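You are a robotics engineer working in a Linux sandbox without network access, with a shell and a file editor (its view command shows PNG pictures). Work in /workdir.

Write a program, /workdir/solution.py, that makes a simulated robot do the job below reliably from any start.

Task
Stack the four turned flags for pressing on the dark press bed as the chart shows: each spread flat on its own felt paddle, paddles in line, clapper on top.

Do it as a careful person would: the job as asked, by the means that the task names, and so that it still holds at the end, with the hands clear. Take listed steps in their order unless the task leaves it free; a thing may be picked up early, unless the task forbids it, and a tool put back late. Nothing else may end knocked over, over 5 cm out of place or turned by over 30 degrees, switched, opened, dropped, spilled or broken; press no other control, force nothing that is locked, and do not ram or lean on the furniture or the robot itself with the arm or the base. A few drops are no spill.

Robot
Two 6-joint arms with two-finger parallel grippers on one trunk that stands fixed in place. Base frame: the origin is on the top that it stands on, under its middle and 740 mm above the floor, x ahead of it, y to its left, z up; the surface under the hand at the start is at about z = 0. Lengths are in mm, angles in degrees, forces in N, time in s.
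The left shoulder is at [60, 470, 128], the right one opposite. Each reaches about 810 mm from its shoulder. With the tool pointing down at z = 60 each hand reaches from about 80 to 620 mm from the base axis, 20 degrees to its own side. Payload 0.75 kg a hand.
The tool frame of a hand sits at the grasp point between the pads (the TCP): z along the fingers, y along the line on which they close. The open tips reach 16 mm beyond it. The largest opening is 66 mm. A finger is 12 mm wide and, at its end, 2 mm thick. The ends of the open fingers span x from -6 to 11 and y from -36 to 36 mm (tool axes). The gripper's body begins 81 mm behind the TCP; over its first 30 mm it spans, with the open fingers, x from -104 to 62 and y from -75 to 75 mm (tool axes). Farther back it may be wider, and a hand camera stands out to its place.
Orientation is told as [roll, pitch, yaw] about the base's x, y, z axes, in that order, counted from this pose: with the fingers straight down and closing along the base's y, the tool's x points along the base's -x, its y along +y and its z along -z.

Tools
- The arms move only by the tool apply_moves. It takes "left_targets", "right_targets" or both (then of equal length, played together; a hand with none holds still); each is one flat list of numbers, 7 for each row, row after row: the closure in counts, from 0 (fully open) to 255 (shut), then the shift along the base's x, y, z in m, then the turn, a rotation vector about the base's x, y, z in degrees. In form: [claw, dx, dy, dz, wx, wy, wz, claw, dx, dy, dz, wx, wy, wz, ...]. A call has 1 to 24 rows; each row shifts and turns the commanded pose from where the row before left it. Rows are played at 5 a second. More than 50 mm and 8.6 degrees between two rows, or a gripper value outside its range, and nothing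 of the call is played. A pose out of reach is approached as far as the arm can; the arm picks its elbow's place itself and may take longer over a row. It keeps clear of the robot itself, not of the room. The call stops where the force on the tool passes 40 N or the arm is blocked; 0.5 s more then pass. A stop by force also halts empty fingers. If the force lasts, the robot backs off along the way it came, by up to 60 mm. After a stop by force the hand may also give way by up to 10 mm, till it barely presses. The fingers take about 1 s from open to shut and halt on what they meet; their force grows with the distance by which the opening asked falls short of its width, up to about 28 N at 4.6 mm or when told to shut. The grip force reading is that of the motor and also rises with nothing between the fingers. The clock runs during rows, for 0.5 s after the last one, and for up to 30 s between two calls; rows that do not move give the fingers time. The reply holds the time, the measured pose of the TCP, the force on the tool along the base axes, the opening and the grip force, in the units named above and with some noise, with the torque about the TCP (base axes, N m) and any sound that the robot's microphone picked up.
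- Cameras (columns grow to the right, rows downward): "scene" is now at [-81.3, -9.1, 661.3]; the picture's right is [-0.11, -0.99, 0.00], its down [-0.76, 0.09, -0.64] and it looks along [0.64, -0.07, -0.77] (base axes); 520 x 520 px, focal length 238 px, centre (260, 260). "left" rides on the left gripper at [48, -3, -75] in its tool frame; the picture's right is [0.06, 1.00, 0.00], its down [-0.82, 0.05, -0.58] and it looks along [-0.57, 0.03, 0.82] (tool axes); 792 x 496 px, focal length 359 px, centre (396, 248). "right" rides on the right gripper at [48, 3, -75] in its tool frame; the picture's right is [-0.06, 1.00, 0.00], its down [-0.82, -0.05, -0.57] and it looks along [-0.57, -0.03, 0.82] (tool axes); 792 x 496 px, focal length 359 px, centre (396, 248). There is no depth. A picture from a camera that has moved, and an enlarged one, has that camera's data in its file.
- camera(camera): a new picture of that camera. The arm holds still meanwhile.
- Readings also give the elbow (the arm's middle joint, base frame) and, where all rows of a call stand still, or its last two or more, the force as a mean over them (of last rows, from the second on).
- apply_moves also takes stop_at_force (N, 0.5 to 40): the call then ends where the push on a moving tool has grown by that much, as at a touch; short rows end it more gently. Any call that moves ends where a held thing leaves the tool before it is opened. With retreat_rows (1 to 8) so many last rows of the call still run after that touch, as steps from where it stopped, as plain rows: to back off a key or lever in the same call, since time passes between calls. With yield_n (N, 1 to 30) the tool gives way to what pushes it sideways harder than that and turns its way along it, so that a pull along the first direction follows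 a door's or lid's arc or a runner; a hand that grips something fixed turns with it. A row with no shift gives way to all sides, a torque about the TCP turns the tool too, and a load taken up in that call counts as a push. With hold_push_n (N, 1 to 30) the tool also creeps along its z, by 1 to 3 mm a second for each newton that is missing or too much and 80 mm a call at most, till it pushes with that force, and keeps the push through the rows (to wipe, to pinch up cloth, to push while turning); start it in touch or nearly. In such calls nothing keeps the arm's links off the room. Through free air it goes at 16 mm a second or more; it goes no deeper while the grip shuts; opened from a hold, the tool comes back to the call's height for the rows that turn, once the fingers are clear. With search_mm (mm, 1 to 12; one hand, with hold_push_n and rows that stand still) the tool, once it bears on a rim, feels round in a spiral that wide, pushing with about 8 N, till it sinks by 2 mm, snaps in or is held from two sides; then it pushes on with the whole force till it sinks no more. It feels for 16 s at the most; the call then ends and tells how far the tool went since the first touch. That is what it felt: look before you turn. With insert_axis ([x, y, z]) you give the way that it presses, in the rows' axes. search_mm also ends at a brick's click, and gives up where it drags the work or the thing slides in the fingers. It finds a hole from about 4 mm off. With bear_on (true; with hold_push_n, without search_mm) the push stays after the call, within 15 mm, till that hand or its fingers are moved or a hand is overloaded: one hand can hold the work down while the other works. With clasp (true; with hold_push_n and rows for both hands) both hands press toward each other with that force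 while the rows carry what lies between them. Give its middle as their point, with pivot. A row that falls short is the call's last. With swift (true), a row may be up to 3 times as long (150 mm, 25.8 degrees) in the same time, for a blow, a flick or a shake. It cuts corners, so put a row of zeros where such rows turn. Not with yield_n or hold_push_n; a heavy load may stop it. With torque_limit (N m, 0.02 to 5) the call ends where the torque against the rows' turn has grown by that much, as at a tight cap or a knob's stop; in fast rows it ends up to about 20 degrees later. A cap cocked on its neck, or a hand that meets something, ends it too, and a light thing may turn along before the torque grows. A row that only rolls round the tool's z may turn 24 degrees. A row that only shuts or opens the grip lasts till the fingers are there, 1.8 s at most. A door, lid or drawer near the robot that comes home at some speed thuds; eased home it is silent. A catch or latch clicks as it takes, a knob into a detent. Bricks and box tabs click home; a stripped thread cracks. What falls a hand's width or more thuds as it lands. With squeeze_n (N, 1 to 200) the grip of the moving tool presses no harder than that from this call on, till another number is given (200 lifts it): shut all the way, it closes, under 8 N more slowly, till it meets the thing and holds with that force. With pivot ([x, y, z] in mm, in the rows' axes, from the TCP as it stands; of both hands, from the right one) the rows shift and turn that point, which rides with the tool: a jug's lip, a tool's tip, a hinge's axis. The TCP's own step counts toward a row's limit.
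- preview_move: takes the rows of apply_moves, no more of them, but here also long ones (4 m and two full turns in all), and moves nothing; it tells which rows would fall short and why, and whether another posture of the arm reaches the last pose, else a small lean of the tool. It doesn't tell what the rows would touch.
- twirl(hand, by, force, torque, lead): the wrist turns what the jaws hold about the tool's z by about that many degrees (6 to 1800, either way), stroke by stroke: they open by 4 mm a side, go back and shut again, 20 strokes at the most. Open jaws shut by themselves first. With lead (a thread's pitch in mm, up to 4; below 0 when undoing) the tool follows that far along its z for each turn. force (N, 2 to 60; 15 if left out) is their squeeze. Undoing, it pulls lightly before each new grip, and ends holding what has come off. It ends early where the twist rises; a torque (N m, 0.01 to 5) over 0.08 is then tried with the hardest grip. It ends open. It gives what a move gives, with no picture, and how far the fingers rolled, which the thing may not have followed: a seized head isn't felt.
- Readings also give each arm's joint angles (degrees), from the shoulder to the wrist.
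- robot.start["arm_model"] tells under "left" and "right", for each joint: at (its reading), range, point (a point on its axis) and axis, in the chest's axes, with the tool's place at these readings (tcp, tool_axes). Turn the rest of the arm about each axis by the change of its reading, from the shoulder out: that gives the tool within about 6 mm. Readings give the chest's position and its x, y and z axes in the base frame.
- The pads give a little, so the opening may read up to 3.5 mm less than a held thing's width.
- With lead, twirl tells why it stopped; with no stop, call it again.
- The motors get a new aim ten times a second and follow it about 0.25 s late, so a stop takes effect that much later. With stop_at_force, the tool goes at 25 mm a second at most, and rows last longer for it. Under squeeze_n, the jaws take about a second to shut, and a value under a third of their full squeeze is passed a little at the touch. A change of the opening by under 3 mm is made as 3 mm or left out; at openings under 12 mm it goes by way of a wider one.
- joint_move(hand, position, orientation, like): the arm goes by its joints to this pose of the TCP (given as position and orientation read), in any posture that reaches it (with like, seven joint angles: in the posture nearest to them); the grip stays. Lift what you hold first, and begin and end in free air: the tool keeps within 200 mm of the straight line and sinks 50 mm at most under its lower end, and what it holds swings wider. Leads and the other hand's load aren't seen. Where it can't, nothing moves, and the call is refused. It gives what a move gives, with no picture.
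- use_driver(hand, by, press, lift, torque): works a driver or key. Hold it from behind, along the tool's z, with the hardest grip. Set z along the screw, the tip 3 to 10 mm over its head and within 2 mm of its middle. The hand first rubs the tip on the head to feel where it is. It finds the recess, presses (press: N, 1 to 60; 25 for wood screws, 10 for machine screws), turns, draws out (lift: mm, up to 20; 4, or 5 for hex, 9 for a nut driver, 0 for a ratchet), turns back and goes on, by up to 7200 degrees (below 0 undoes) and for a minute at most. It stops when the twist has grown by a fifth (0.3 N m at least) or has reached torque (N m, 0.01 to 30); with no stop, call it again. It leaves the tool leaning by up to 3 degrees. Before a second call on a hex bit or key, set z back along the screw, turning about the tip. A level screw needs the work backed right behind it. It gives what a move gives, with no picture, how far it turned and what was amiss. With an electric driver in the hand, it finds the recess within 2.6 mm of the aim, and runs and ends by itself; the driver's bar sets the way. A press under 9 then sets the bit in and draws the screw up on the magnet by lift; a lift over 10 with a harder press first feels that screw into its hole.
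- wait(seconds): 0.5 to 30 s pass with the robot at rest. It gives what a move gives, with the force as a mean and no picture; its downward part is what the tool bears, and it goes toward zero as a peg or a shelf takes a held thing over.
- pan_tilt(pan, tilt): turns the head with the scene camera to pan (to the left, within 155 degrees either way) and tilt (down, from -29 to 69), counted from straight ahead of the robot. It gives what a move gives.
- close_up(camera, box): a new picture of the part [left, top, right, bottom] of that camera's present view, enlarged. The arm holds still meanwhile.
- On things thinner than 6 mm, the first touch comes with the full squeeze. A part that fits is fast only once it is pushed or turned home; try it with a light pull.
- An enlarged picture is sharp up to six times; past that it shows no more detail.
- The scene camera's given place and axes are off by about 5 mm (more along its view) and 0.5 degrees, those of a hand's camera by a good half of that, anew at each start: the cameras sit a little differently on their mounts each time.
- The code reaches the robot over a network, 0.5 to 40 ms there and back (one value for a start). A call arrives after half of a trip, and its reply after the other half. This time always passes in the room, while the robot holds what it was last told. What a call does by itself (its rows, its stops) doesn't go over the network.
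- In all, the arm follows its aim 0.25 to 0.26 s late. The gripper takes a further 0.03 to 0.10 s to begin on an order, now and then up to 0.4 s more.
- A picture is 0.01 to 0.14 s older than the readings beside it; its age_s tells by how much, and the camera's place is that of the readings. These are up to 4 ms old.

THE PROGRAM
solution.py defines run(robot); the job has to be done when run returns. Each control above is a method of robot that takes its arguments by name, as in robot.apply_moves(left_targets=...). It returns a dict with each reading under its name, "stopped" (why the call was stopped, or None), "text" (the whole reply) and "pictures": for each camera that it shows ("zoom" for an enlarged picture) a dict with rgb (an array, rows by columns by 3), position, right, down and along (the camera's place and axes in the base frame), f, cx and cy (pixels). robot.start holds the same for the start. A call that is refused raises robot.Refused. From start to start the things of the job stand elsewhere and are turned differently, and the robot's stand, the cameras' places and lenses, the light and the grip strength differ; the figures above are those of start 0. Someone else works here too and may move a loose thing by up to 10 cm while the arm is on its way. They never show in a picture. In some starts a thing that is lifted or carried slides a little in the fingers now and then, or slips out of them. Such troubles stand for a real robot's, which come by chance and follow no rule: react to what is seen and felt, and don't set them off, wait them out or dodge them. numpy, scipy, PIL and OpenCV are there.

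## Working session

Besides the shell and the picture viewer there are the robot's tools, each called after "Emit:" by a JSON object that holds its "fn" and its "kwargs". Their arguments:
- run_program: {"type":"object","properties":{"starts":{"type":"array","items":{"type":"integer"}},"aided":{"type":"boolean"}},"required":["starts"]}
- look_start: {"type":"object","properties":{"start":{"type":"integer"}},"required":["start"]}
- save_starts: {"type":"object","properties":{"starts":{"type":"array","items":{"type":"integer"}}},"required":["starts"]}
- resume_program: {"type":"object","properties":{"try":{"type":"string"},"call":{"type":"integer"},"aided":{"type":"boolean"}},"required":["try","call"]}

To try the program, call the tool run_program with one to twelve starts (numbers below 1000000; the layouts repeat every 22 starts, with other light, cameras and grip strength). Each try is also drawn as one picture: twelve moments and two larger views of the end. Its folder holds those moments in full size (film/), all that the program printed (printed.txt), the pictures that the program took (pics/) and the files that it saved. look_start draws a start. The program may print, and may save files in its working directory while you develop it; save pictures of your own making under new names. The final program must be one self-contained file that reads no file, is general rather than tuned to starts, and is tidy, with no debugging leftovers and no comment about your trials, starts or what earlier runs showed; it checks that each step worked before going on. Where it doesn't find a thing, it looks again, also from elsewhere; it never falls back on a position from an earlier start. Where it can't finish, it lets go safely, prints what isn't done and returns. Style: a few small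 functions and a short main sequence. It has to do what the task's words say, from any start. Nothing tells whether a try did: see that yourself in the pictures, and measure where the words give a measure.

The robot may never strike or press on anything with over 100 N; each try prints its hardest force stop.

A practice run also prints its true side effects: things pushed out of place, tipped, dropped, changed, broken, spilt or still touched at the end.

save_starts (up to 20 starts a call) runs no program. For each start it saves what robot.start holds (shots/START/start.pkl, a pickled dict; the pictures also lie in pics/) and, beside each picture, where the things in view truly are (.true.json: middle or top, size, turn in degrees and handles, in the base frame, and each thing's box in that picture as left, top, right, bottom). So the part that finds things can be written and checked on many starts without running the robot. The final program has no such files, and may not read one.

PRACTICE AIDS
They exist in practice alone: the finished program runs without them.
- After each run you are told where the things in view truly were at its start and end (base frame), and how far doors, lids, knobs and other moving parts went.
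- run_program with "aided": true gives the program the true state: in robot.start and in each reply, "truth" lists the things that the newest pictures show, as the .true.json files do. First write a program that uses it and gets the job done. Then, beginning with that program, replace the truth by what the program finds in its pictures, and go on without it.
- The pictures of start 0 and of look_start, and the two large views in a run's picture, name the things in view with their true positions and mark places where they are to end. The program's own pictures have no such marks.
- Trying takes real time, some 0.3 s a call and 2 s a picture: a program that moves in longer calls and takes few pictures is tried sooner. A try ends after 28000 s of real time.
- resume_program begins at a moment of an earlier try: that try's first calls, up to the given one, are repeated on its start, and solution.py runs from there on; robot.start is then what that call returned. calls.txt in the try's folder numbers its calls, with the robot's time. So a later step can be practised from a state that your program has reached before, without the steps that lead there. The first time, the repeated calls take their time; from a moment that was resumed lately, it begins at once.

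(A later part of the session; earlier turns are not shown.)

```bash
cd /workdir; cat runs/023*/dev.txt | grep -E "RES|Error" | cut -d' ' -f4- | sort -s -k1,2 | sed 's/\[ */[/g; s/  */ /g' | cut -c1-150
```

```text
0 0 (22, 8, 5) de T6 (1.2, 24.6) | z[-21 7 -49] by 14 ay -23 len 66 mid[3 15] 0.8 | z[3 5 1] by 12 ay 4 len 94 mid[7 2] 1.0
0 0 forest the right arm was stopped: stopped in row 3 (right hand): the held thing left the tool; the commanded pose is now the measured one
0 0 (22, 8, 5) st T2 (1.2, 32.9) | z[11 16 -21] by 8 ay -21 len 76 mid[-6 14] 0.88 | z[7 6 1] by 3 ay -3 len 95 mid[6 3] 1.0
0 0 (22, 8, 5) ho T6 (3.2, 6.6) | z[-17 -18 -62] by 1 ay -1 len 42 mid[1 0] 0.58 | z[1 1 0] by -0 ay -0 len 94 mid[3 0] 1.0
0 1 (30, 4, 5) ho T6 (3.2, 6.3) | z[-16 -18 -60] by 2 ay 1 len 45 mid[3 -1] 0.62 | z[1 1 0] by 0 ay 1 len 95 mid[3 -1] 1.0
0 1 (30, 4, 5) de T2 (0.0, 18.2) | z[-67 -66 -67] by 1 ay 1 len 100 mid[9 1] 1.0 | z[1 1 0] by 1 ay 1 len 100 mid[16 0] 1.0
0 1 (30, 4, 5) fo T6 (2.9, 7.5) | z[-19 -17 -62] by -2 ay 1 len 38 mid[3 0] 0.55 | z[1 1 1] by -1 ay 2 len 94 mid[3 -1] 1.0
0 1 (30, 4, 5) st T4 (1.5, 33.1) | z[16 19 -24] by 5 ay 1 len 82 mid[-4 0] 0.92 | z[16 14 3] by -2 ay 0 len 95 mid[2 -1] 1.0
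0 2 (30, 10, 5) st T2 (2.3, 25.1) | z[5 -7 -33] by 0 ay 4 len 67 mid[-9 -2] 0.68 | z[4 1 1] by -0 ay -0 len 92 mid[2 0] 1.0
0 2 (30, 10, 5) ho T2 (6.2, 14.7) | z[-10 -9 -37] by -2 ay -0 len 72 mid[-6 1] 0.79 | z[1 1 0] by -1 ay -1 len 96 mid[2 1] 1.0
0 2 (30, 10, 5) de T6 (2.9, 9.2) | z[-16 -16 -60] by -2 ay 1 len 39 mid[-3 -2] 0.55 | z[1 1 1] by 0 ay 1 len 98 mid[0 1] 1.0
0 2 (30, 10, 5) fo T6 (6.1, 15.2) | z[-6 -5 -39] by -1 ay 1 len 71 mid[-7 1] 0.8 | z[1 1 0] by -1 ay 0 len 93 mid[1 0] 1.0
0 3 (38, 2, 5) fo T2 (6.4, 14.7) | z[-13 -15 -18] by 1 ay 4 len 72 mid[-3 -1] 0.79 | z[1 1 0] by 1 ay 1 len 93 mid[3 0] 1.0
0 3 (38, 2, 5) ho T6 (3.1, 9.2) | z[-18 -16 -42] by -4 ay 0 len 30 mid[-5 -1] 0.45 | z[1 1 1] by -4 ay -2 len 87 mid[-2 -1] 1.0
0 3 (38, 2, 5) de T2 (2.2, 31.7) | z[-16 -17 -32] by -5 ay -0 len 67 mid[-5 -2] 0.62 | z[1 1 0] by 0 ay -1 len 88 mid[7 0] 1.0
0 4 (30, 4, 2.5) de T6 (3.5, 5.6) | z[-17 -18 -60] by -0 ay -1 len 47 mid[5 -1] 0.6 | z[1 1 1] by -0 ay -1 len 95 mid[4 0] 1.0
0 4 (30, 4, 2.5) fo T6 (1.9, 4.1) | z[4 10 -44] by 2 ay -2 len 76 mid[2 1] 0.89 | z[7 9 1] by -1 ay -1 len 97 mid[1 0] 1.0
0 4 (30, 4, 2.5) st T6 (1.6, 33.0) | z[0 11 7] by 25 ay -11 len 65 mid[-5 12] 0.76 | z[3 9 1] by 10 ay -4 len 87 mid[1 4] 1.0
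0 4 (30, 4, 2.5) ho T6 (3.2, 5.5) | z[-22 -21 -63] by -3 ay -1 len 41 mid[-2 0] 0.58 | z[1 1 1] by -2 ay -1 len 94 mid[-1 -3] 1.0
0 5 (22, 4, 2.5) ho T6 (2.7, 8.8) | z[-20 -19 -65] by 1 ay 0 len 33 mid[5 0] 0.5 | z[0 0 2] by 1 ay 0 len 95 mid[4 0] 1.0
0 5 (22, 4, 2.5) de T6 (2.9, 9.8) | z[-20 -17 -64] by -3 ay 2 len 28 mid[6 0] 0.47 | z[1 1 1] by -1 ay -0 len 94 mid[0 0] 1.0
0 5 (22, 4, 2.5) fo T2 (1.6, 33.3) | z[-16 -12 -3] by -18 ay -5 len 82 mid[-5 -5] 0.87 | z[1 3 0] by -2 ay -1 len 93 mid[3 -1] 1.0
0 5 (22, 4, 2.5) st T6 (0.0, 24.8) | z[-72 -73 -73] by 9 ay 9 len 98 mid[-11 -3] 1.0 | z[1 1 1] by 9 ay 8 len 98 mid[-7 -2] 1.0
0 6 (16, 10, 4) st T2 (0.0, 20.6) | z[-68 -68 -66] by -7 ay -6 len 97 mid[-8 1] 1.0 | z[1 1 1] by -6 ay -5 len 97 mid[6 1] 1.0
0 6 (16, 10, 4) ho T2 (0.0, 16.6) | z[-69 -69 -69] by 2 ay 2 len 100 mid[-6 -1] 1.0 | z[1 1 0] by 2 ay 3 len 100 mid[6 -1] 1.0
0 6 (16, 10, 4) de T2 (0.0, 26.1) | z[-65 -65 -66] by 3 ay 3 len 100 mid[-10 0] 1.0 | z[1 1 1] by 3 ay 3 len 100 mid[-1 0] 1.0
0 6 (16, 10, 4) fo T2 (0.0, 24.9) | z[-76 -76 -76] by 6 ay 7 len 98 mid[-16 -4] 1.0 | z[1 1 0] by 6 ay 7 len 98 mid[-3 -2] 1.0
0 7 (38, 8, 3) fo T2 (5.1, 21.0) | z[-7 -7 -46] by -3 ay 1 len 64 mid[-4 0] 0.67 | z[1 1 0] by -1 ay 0 len 94 mid[0 -1] 1.0
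0 7 (38, 8, 3) st T2 (6.1, 15.4) | z[-6 -7 -39] by -1 ay -3 len 70 mid[-4 0] 0.74 | z[1 1 0] by -0 ay -1 len 96 mid[0 -1] 1.0
0 7 (38, 8, 3) ho T6 (1.9, 32.5) | z[-7 -9 -30] by -7 ay -2 len 75 mid[-7 -1] 0.71 | z[5 0 1] by -5 ay 1 len 86 mid[-2 -3] 0.88
0 7 (38, 8, 3) de T2 (2.0, 33.2) | z[-4 -2 -52] by 24 ay -10 len 45 mid[2 10] 0.58 | z[1 4 1] by 9 ay -6 len 87 mid[2 5] 1.0
1 0 (22, 8, 5) de T6 (2.0, 9.1) | z[-3 2 -42] by 16 ay -11 len 74 mid[2 13] 0.8 | z[15 17 1] by 4 ay -0 len 96 mid[2 3] 1.0
1 0 (22, 8, 5) fo T6 (1.9, 2.4) | z[6 -12 -35] by 8 ay 7 len 70 mid[-6 4] 0.76 | z[10 0 0] by 2 ay 4 len 91 mid[2 2] 1.0
1 0 (22, 8, 5) st T6 (2.5, 4.8) | z[16 8 -29] by 15 ay -5 len 77 mid[-5 10] 0.75 | z[15 10 1] by 1 ay -9 len 92 mid[3 2] 0.97
1 0 (22, 8, 5) ho T6 (3.1, 5.4) | z[7 -30 -38] by -21 ay 25 len 59 mid[-5 -16] 0.7 | z[11 1 0] by -17 ay 1 len 88 mid[2 -5] 1.0
1 1 holly the right arm was stopped: stopped in row 2 (right hand): the force on the tool passed its limit at 44 N (the readings are from after the st
1 1 (30, 4, 5) de T2 (1.9, 23.8) | z[-19 -16 -62] by -2 ay 3 len 38 mid[3 -1] 0.56 | z[1 1 1] by -1 ay 1 len 95 mid[0 -1] 1.0
1 1 forest the right arm was stopped: stopped in row 3 (right hand): the force on the tool passed its limit at 47 N (the readings are from after the s
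1 1 (30, 4, 5) st T6 (2.6, 6.7) | z[-5 -15 -27] by 10 ay -0 len 70 mid[1 2] 0.6 | z[11 6 7] by 2 ay 2 len 90 mid[4 0] 1.0
1 2 (30, 10, 5) st T6 (2.6, 6.1) | z[-6 -14 -44] by -4 ay 4 len 75 mid[-3 3] 0.7 | z[5 0 1] by -7 ay 0 len 90 mid[3 1] 0.92
1 2 holly the right arm was stopped: stopped in row 3 (right hand): the force on the tool passed its limit at 41 N (the readings are from after the st
1 2 (30, 10, 5) de T2 (1.9, 33.5) | z[-11 -20 -27] by 12 ay -3 len 55 mid[-16 0] 0.59 | z[1 1 4] by -8 ay -1 len 88 mid[0 -3] 1.0
1 2 forest the right arm was stopped: stopped in row 3 (right hand): the force on the tool passed its limit at 48 N (the readings are from after the s
1 3 forest the right arm was stopped: stopped in row 3 (right hand): the force on the tool passed its limit at 62 N (the readings are from after the s
1 3 (38, 2, 5) ho T6 (2.9, 12.7) | z[-5 -20 -33] by 5 ay 9 len 35 mid[-4 -1] 0.55 | z[0 2 1] by -3 ay 4 len 78 mid[0 0] 0.97
1 3 (38, 2, 5) de T3 (2.9, 32.1) | z[-9 -7 -36] by 1 ay -1 len 37 mid[1 1] 0.51 | z[1 1 1] by 1 ay -0 len 81 mid[0 -1] 0.95
1 4 (30, 4, 2.5) de T6 (6.2, 15.4) | z[-17 -18 -21] by -3 ay 1 len 70 mid[-5 -1] 0.72 | z[1 1 6] by 1 ay 0 len 89 mid[3 2] 1.0
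1 4 (30, 4, 2.5) fo T2 (6.2, 14.6) | z[-8 -6 -68] by -2 ay -5 len 45 mid[9 2] 0.59 | z[6 8 1] by -1 ay 0 len 93 mid[-3 1] 1.0
1 4 (30, 4, 2.5) st T6 (2.5, 3.4) | z[-9 16 -26] by -134 ay -132 len 69 mid[-9 -8] 0.71 | z[8 10 2] by -131 ay -129 len 88 mid[-7 -5] 1.0
1 4 holly the right arm was stopped: stopped in row 3 (right hand): the force on the tool passed its limit at 58 N (the readings are from after the st
1 5 (22, 4, 2.5) ho T6 (3.1, 7.1) | z[-21 -25 -67] by 3 ay 1 len 39 mid[-1 -1] 0.64 | z[0 0 2] by 1 ay 1 len 93 mid[-2 -2] 1.0
1 5 (22, 4, 2.5) de T6 (3.8, 4.2) | z[-24 -23 -68] by -1 ay -3 len 44 mid[5 -1] 0.62 | z[1 1 1] by 0 ay -1 len 94 mid[-1 2] 1.0
1 5 (22, 4, 2.5) fo T6 (1.5, 33.1) | z[-26 -3 3] by -19 ay -8 len 82 mid[-1 -5] 0.75 | z[2 9 0] by 2 ay 2 len 94 mid[3 0] 1.0
1 5 (22, 4, 2.5) st T2 (1.1, 31.9) | z[-9 -4 -55] by -4 ay -44 len 57 mid[3 12] 0.81 | z[10 0 1] by -12 ay -16 len 96 mid[-8 5] 1.0
1 6 (16, 10, 4) st T2 (0.0, 25.7) | z[-69 -69 -71] by -9 ay -6 len 94 mid[-11 1] 1.0 | z[1 1 0] by -8 ay -6 len 95 mid[0 2] 1.0
1 6 holly the right arm was stopped: stopped in row 4 (right hand): the held thing left the tool; the commanded pose is now the measured one
1 6 deer the right arm was stopped: stopped in row 4 (right hand): the held thing left the tool; the commanded pose is now the measured one
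1 6 (16, 10, 4) fo T6 (0.0, 0.0) | z[-78 -78 -78] by -2 ay 0 len 99 mid[-17 -1] 1.0 | z[1 1 0] by -2 ay -0 len 98 mid[-6 0] 1.0
1 7 forest the right arm was stopped: stopped in row 2 (right hand): the force on the tool passed its limit at 42 N (the readings are from after the s
1 7 (38, 8, 3) st T6 (2.6, 7.2) | z[-4 -15 12] by -13 ay -4 len 61 mid[-4 2] 0.59 | z[5 1 1] by -5 ay 1 len 91 mid[4 1] 1.0
1 7 holly the holly is not where it was
1 7 deer the deer is not where it was
```

```bash
cd /workdir && ls && cat build.sh && wc -l src/* dev/* && cat src/a_geometry.py src/b_vision.py
```

```text
__pycache__
build.sh
dev
pics
runs
shots
solution.py
src
start0
tmp
#!/bin/sh
cd /workdir; cat src/a_geometry.py src/b_vision.py src/c_arm.py src/d_cell.py src/e_task.py "$@" > solution.py; python3 -m py_compile solution.py
   71 src/a_geometry.py
  285 src/b_vision.py
  215 src/c_arm.py
  253 src/d_cell.py
  294 src/e_task.py
   55 dev/base.py
   22 dev/e1.py
   28 dev/e2.py
   21 dev/e3.py
   13 dev/e4.py
   20 dev/e5.py
   21 dev/e6.py
   26 dev/e7.py
    3 dev/e8.py
   28 dev/e9.py
   75 dev/hook.py
   26 dev/kin.py
   18 dev/log.py
   18 dev/util.py
   73 dev/vis0.py
 1565 total
"""Stack four flags for pressing as the chart shows: paddle, flag, ..., clapper.

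Lengths are in mm and angles in degrees. A pose is a 4 x 4 matrix in the base frame.
A hand's pose has z pointing back along the fingers and y along their closing line.
"""
from itertools import product

import cv2
import numpy as np
from numpy.linalg import inv, norm
from scipy.linalg import block_diag

CHART_ORDER = ("deer", "holly", "star", "forest")


class Trouble(Exception):
    """A step did not work out; look again before going on."""


# ---------------------------------------------------------------- geometry

def rotation(vector):
    return cv2.Rodrigues(np.radians(np.asarray(vector, float)))[0]


def frame(position, axes):
    result = np.eye(4)
    result[:3, :3], result[:3, 3] = axes, position
    return result


def pose(x=0, y=0, z=0, yaw=0, pitch=0, roll=0):
    return frame((x, y, z), rotation((0, 0, yaw)) @ rotation((0, pitch, 0)) @ rotation((roll, 0, 0)))


def nudged(start, twist):
    """The pose shifted by twist[:3] and turned about its own origin by twist[3:]."""
    return frame(start[:3, 3] + twist[:3], rotation(twist[3:]) @ start[:3, :3])


def between(start, end):
    """The twist that takes one pose to another."""
    turn = cv2.Rodrigues(end[:3, :3] @ start[:3, :3].T)[0].ravel()
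    return np.r_[end[:3, 3] - start[:3, 3], np.degrees(turn)]


def spread(*twist):
    """The doubt (a covariance) about a pose that may be wrong by about this twist."""
    return np.diag(np.square(twist))


def apply(transform, points):
    return np.asarray(points) @ transform[:3, :3].T + transform[:3, 3]


def raised(start, by):
    return pose(z=by) @ start


def heading(of):
    return np.degrees(np.arctan2(of[1, 0], of[0, 0]))


def tilt(of):
    return np.degrees(np.arccos(min(of[2, 2], 1)))


def wrapped(angle, period=360):
    return (angle + period / 2) % period - period / 2


# ---------------------------------------------------------------- the things

# Colours as (log red/blue, log red/green, log brightness), counted from the table top's.
COLOUR_GAIN = np.array([1.0, 1.5, 0.45])
COLOURS = {name: COLOUR_GAIN * value for name, value in dict(
    table=(0, 0, 0), board=(-0.6, -0.26, -0.04), bed=(0.04, 0.12, -0.4), wood=(0, 0, 0.15),
    felt=(-0.42, -0.15, -0.25), clapper=(0.23, 0.12, -0.3), deer=(-0.07, -0.07, -0.47),
    holly=(0.75, 1, -0.84), star=(-0.27, -0.11, 0.23), forest=(-0.25, -0.19, -0.85)).items()}
FLAG_CORNERS = np.array([[33.3, -38, 0], [33.3, 38, 0], [-66.7, 0, 0]])


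class Shape:
    """Outline and bulk of one kind of thing, in a frame at the middle of its underside.

    edges: (start, end, height seen from outside, from inside, colour inside, outside or None)
    boxes: (least x, greatest x, half width, height, colour on top)
    """

    def __init__(self, edges, boxes, yaws):
        self.edges, self.boxes, self.yaws = edges, boxes, yaws
        self.lines = []
        for start, end, *_ in edges:
            along = np.subtract(end, start)
            points = np.linspace(start, end, int(norm(along) / 4) + 1)
            self.lines.append((np.c_[points, np.zeros(len(points))],
                               np.array([along[1], -along[0], 0]) / norm(along)))
        self.rim = np.vstack([points for points, _ in self.lines])


def sides(back, front, half, trim, which, *looks):
    """Edges of a rectangle, short of its corners: front, left, back, right."""
    ends = {"f": ((front, trim - half), (front, half - trim)), "l": ((front - trim, half), (back + trim, half)),
            "b": ((back, half - trim), (back, trim - half)), "r": ((back + trim, -half), (front - trim, -half))}
    return [(*ends[side], *looks) for side in which]


def flag_shape(colour):
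    corners = FLAG_CORNERS[:, :2]
    return Shape([(0.95 * a + 0.05 * b, 0.05 * a + 0.95 * b, 1, 1, colour, None)
                  for a, b in zip(corners, np.roll(corners, -1, 0))], [], range(0, 360, 5))


FELT_EDGES = sides(-66, 66, 42.2, 5, "lr", 13, 10.7, "felt", "wood") + sides(-66, 66, 42.2, 5, "bf", 10.7, 9, "felt", "wood")
SHAPES = {
    "board": Shape(sides(-160, 160, 380, 5, "flbr", 12, 12, "board", None),
                   [(-160, 160, 380, 12, "board")], range(-12, 13)),
    "bed": Shape(sides(-93.5, 93.5, 93.5, 8, "flbr", 3.5, 22.5, "bed", None),
                 [(-95, 95, 95, 24, "bed")], range(-45, 45, 3)),
    "felt": Shape(FELT_EDGES[:3], [], []),
    "paddle": Shape(FELT_EDGES + sides(-67.5, 67.5, 49.7, 8, "lr", 0.5, 13, "wood", None)
                    + sides(-103.5, -67.5, 15, 5, "lbr", 0, 10, "wood", None),
                    [(-67.5, 67.5, 50, 13, "felt"), (-103.5, -67.5, 15, 10, "wood")], range(0, 360, 5)),
    "clapper": Shape(sides(-51, 51, 46, 8, "flbr", 2, 27, "clapper", None),
                     [(-52, 52, 47, 30, "clapper"), (-42, 42, 13, 56, "clapper")], range(0, 180, 5)),
    **{name: flag_shape(name) for name in CHART_ORDER}}

KNOWN = spread(1.5, 1.5, 0.5, 0.3, 0.3, 0.8)
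FLAT = spread(5, 5, 0.5, 0.3, 0.3, 4)
FREE = spread(5, 5, 3, 4, 4, 4)
STEADY = spread(*[0.1] * 6)


class Thing:
    def __init__(self, kind, where, give=1):
        self.kind, self.shape, self.pose = kind, SHAPES[kind], where
        self.give = give    # how far its edges may be from those of its shape
        self.matched = self.shown = 0

    @property
    def place(self):
        return self.pose[:3, 3]

    @property
    def rim(self):
        return apply(self.pose, self.shape.rim)

    @property
    def confirmed(self):
        """Whether the last picture showed its outline where it was expected."""
        return self.matched >= max(10, 0.55 * self.shown)

    def distance(self, points):
        """How far outside its footprint the points lie, for each of its boxes."""
        x, y, _ = np.moveaxis(apply(inv(self.pose), points), -1, 0)
        return [np.maximum(np.maximum(back - x, x - front), abs(y) - half)
                for back, front, half, *_ in self.shape.boxes]

    def hides(self, eye, points):
        eye, points = apply(inv(self.pose), eye), apply(inv(self.pose), points)
        hidden, ray = np.zeros(points.shape[:-1], bool), points - eye + 1e-6
        short = 1 - 6 / norm(ray, axis=-1)
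        for back, front, half, height, _ in self.shape.boxes:
            one = (np.array([back - 1, -half - 1, 1]) - eye) / ray
            other = (np.array([front + 1, half + 1, height]) - eye) / ray
            hidden |= np.minimum(one, other).max(-1) < np.minimum(np.maximum(one, other).min(-1), short)
        return hidden


def ground(things, points, below=np.inf, margin=0):
    """Height and colour of the top surface at the points, of things that stand below a height."""
    height = np.zeros(np.shape(points)[:-1])
    colour = np.zeros(np.shape(points))
    for thing in things:
        if thing.place[2] < below:
            for box, distance in zip(thing.shape.boxes, thing.distance(points)):
                over = (distance < margin) & (thing.place[2] + box[3] > height)
                height = np.where(over, thing.place[2] + box[3], height)
                colour = np.where(over[..., None], COLOURS[box[4]], colour)
    return height, colour


# ---------------------------------------------------------------- pictures

class View:
    """A picture, taken by a camera that is mounted on some carrier."""

    def __init__(self, picture, carrier, mount):
        self.carrier, self.mount = carrier, mount
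        self.focus, self.centre = picture["f"], np.array([picture["cx"], picture["cy"]]) - 0.5
        logs = np.log(cv2.GaussianBlur(picture["rgb"].astype(np.float32), (0, 0), 1) + 12)
        red, green, blue = np.moveaxis(logs, -1, 0)
        self.colours = (np.dstack([red - blue, red - green, logs.mean(2)]) * COLOUR_GAIN).astype(np.float32)
        self.clear = np.pad(np.ones(np.subtract(red.shape, 6), np.float32), 3)

    @property
    def camera(self):
        return self.carrier @ self.mount

    @property
    def eye(self):
        return self.camera[:3, 3]

    def project(self, points):
        local = apply(inv(self.camera), points)
        return self.centre + self.focus * local[..., :2] / np.maximum(local[..., 2:], 1)

    def mask(self, points):
        outline = cv2.convexHull(self.project(points).astype(np.int32))
        cv2.fillConvexPoly(self.clear, outline, 0)
        cv2.polylines(self.clear, [outline], True, 0, 6)

    def shows(self, points, things):
        shown = sample(cv2.erode(self.clear, np.ones((7, 7))), self.project(points)) > 0.99
        for thing in things:
            shown &= ~thing.hides(self.eye, points)
        return shown


def camera_pose(picture):
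    axes = np.c_[picture["right"], picture["down"], picture["along"]]
    left, _, right = np.linalg.svd(axes)
    return frame(picture["position"], left @ right)


def sample(image, pixels):
    grid = np.atleast_2d(pixels[..., 0]).astype(np.float32), np.atleast_2d(pixels[..., 1]).astype(np.float32)
    return cv2.remap(image, *grid, cv2.INTER_LINEAR).reshape(pixels.shape[:-1] + image.shape[2:])


def unit(vectors):
    return vectors / (norm(vectors, axis=-1, keepdims=True) + 1e-9)


def backdrop(view, things, points, level):
    """The colours seen past the points, of what lies no higher than a level."""
    height, rays = np.full(len(points), level), points - view.eye
    for _ in range(3):
        spots = view.eye + rays * ((height - view.eye[2]) / np.minimum(rays[:, 2], -1))[:, None]
        top, colours = ground(things, spots, level - 7)
        height = np.minimum(top, height)
    return colours


def outline(view, thing, things):
    """Points of a thing's edges that the view shows: places, outward normals, colour steps."""
    parts = []
    for (points, normal), (_, _, low, high, inside, outside) in zip(thing.shape.lines, thing.shape.edges):
        points, normal = apply(thing.pose, points), thing.pose[:3, :3] @ normal
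        points = points + thing.pose[:3, 2] * (low if (view.eye - points[0]) @ normal > 0 else high)
        beyond = COLOURS[outside] if outside else backdrop(view, things, points + 2 * normal, thing.place[2])
        parts.append(np.c_[points, np.broadcast_to(normal, points.shape),
                           np.broadcast_to(COLOURS[inside] - beyond, points.shape)])
    parts = np.vstack(parts)
    return parts[view.shows(parts[:, :3], [other for other in things if other is not thing])]


def edge_offsets(view, pixels, across, steps, reach):
    """How many pixels along `across` each expected colour step is found; nan if it is not."""
    span = np.arange(-int(reach.max()) - 3, int(reach.max()) + 4)
    lines = pixels[:, None] + span[:, None] * across[:, None]
    level = np.einsum("ijk,ik->ij", sample(view.colours, lines), unit(steps))
    level[sample(view.clear, lines) < 0.99] = np.nan
    drop = (level[:, :-4] + level[:, 1:-3] - level[:, 3:-1] - level[:, 4:]) / 2
    before, peak, after, span = drop[:, :-2], drop[:, 1:-1], drop[:, 2:], span[3:-3]
    plain = 0.35 * norm(steps, axis=1, keepdims=True).clip(0.2)
    found = (peak > 0.3 * plain) & (peak >= before) & (peak > after) & (abs(span) <= reach[:, None])
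    merit = np.where(found, np.minimum(peak / plain, 1 + peak / plain / 10) * (1.5 - abs(span) / reach[:, None] / 2), 0)
    best = np.arange(len(pixels)), merit.argmax(1)
    shift = 0.5 * (before - after)[best] / np.minimum((before - 2 * peak + after)[best], -1e-6)
    return np.where(found[best], span[best[1]] + shift, np.nan)


def fit(view, things, slack, camera_doubt=STEADY):
    """Fit the view's carrier and the things in `slack` to the edges in the picture.

    Returns the carrier's correction, what doubt remains about it, and the things' fitted poses.
    """
    doubt = block_diag(camera_doubt, *slack.values())
    prior, change = inv(doubt), np.zeros(len(doubt))
    carrier, copies = view.carrier, {thing: Thing(thing.kind, thing.pose) for thing in slack}
    scene = [copies.get(thing, thing) for thing in things]
    certainty = prior
    for width in (2.5, 2, 1.3, 0.8, 0.4, 0.2, 0.1):
        outlines = [outline(view, copy, scene) for copy in copies.values()]
        owner = np.repeat(np.arange(len(outlines)), [len(part) for part in outlines])
        points, normals, steps = np.hsplit(np.vstack(outlines), 3)
        if not len(points):
            owner = close = np.zeros(0, int)
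            break
        pixels = view.project(points)
        slope = np.stack([view.project(points + step) - pixels for step in np.eye(3)], -1)
        along = np.einsum("ijk,ik->ij", slope, np.cross(normals, (0, 0, 1)))
        across = unit(along[:, ::-1] * (1, -1))
        across *= np.sign(np.einsum("ijk,ik,ij->i", slope, normals, across))[:, None]
        pull = np.einsum("ij,ijk->ik", across, slope)
        rows = np.zeros((len(points), len(slack) + 1, 6))
        middles = np.array([copy.place for copy in copies.values()])[owner]
        rows[:, 0] = -np.c_[pull, np.radians(np.cross(points - view.carrier[:3, 3], pull))]
        rows[np.arange(len(points)), owner + 1] = np.c_[pull, np.radians(np.cross(points - middles, pull))]
        rows = rows.reshape(len(points), -1)
        give = np.array([thing.give for thing in slack])[owner] * norm(pull, axis=1)
        reach = np.maximum(width * np.sqrt((rows @ doubt * rows).sum(1)), give - 1).clip(3, 60)
        offsets = edge_offsets(view, pixels, across, steps, reach)
        found, offsets, step = ~np.isnan(offsets), np.nan_to_num(offsets), np.zeros(len(doubt))
        for _ in range(4):
            weights = 0.25 * found / (1 + (4 * (offsets - rows @ step) / reach) ** 2)
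            certainty = rows.T * weights @ rows + prior
            step = np.linalg.solve(certainty, rows.T @ (weights * offsets) - prior @ change)
        close = found & (abs(offsets - rows @ step) < give.clip(1.3))
        change += step
        view.carrier = nudged(carrier, change[:6])
        for (thing, copy), twist in zip(copies.items(), change[6:].reshape(-1, 6)):
            copy.pose = nudged(thing.pose, twist)
    for index, thing in enumerate(slack):
        thing.matched, thing.shown = close[owner == index].sum(), (owner == index).sum()
    return change[:6], inv(certainty)[:6, :6], {thing: copy.pose for thing, copy in copies.items()}


def candidates(view, things, kind, height, area, count):
    """The poses in an area at which the outline of a kind of thing fits the view best."""
    shape, pitch = SHAPES[kind], 2.5
    pad = int(abs(shape.rim).max() * 1.5 / pitch)
    xs, ys = np.arange(*area[:2], pitch), np.arange(*area[2:], pitch)
    floor = np.dstack([*np.meshgrid(xs, ys, indexing="ij"), np.full((len(xs), len(ys)), height)])
    beneath, toward = ground(things, floor, height - 7)[1], (view.eye - floor).astype(np.float32)

    def slopes(level, inside, outside):
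        points = floor + (0, 0, level)
        colours = cv2.GaussianBlur(sample(view.colours, view.project(points)), (0, 0), 0.9)
        step = unit(COLOURS[inside] - (COLOURS[outside] if outside else beneath))
        slope = np.array([(part * step).sum(-1) for part in np.gradient(-colours, axis=(0, 1))])
        shown = cv2.erode(view.shows(points, things).astype(np.float32), np.ones((3, 3)))
        return np.float32([*slope / np.sqrt((slope ** 2).sum(0) + 0.025 ** 2), shown])

    layers = {key: slopes(*key) for key in {(level, *edge[4:]) for edge in shape.edges for level in edge[2:4]}}
    best, best_yaw = np.zeros((2, *floor.shape[:2]), np.float32)
    for yaw in shape.yaws:
        score, turned = np.zeros_like(best), pose(yaw=yaw)
        for (points, normal), (_, _, low, high, *colours) in zip(shape.lines, shape.edges):
            normal = np.float32(apply(turned, normal))
            x, y, shown = np.where(toward @ normal > 0, layers[low, *colours], layers[high, *colours])
            merit = np.pad(shown * ((x * normal[0] + y * normal[1]).clip(0) ** 3 - 0.3), pad)
            for i, j in np.round(apply(turned, points[::2])[:, :2] / pitch).astype(int) + pad:
                score += merit[i:i + len(xs), j:j + len(ys)]
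        best_yaw[score > best] = yaw
        best = np.maximum(best, score)
    poses = []
    for _ in range(count):
        i, j = np.unravel_index(best.argmax(), best.shape)
        if best[i, j] > 2:
            poses.append(pose(xs[i], ys[j], height, best_yaw[i, j]))
        cv2.circle(best, (int(j), int(i)), 16, 0, -1)
    return poses
```

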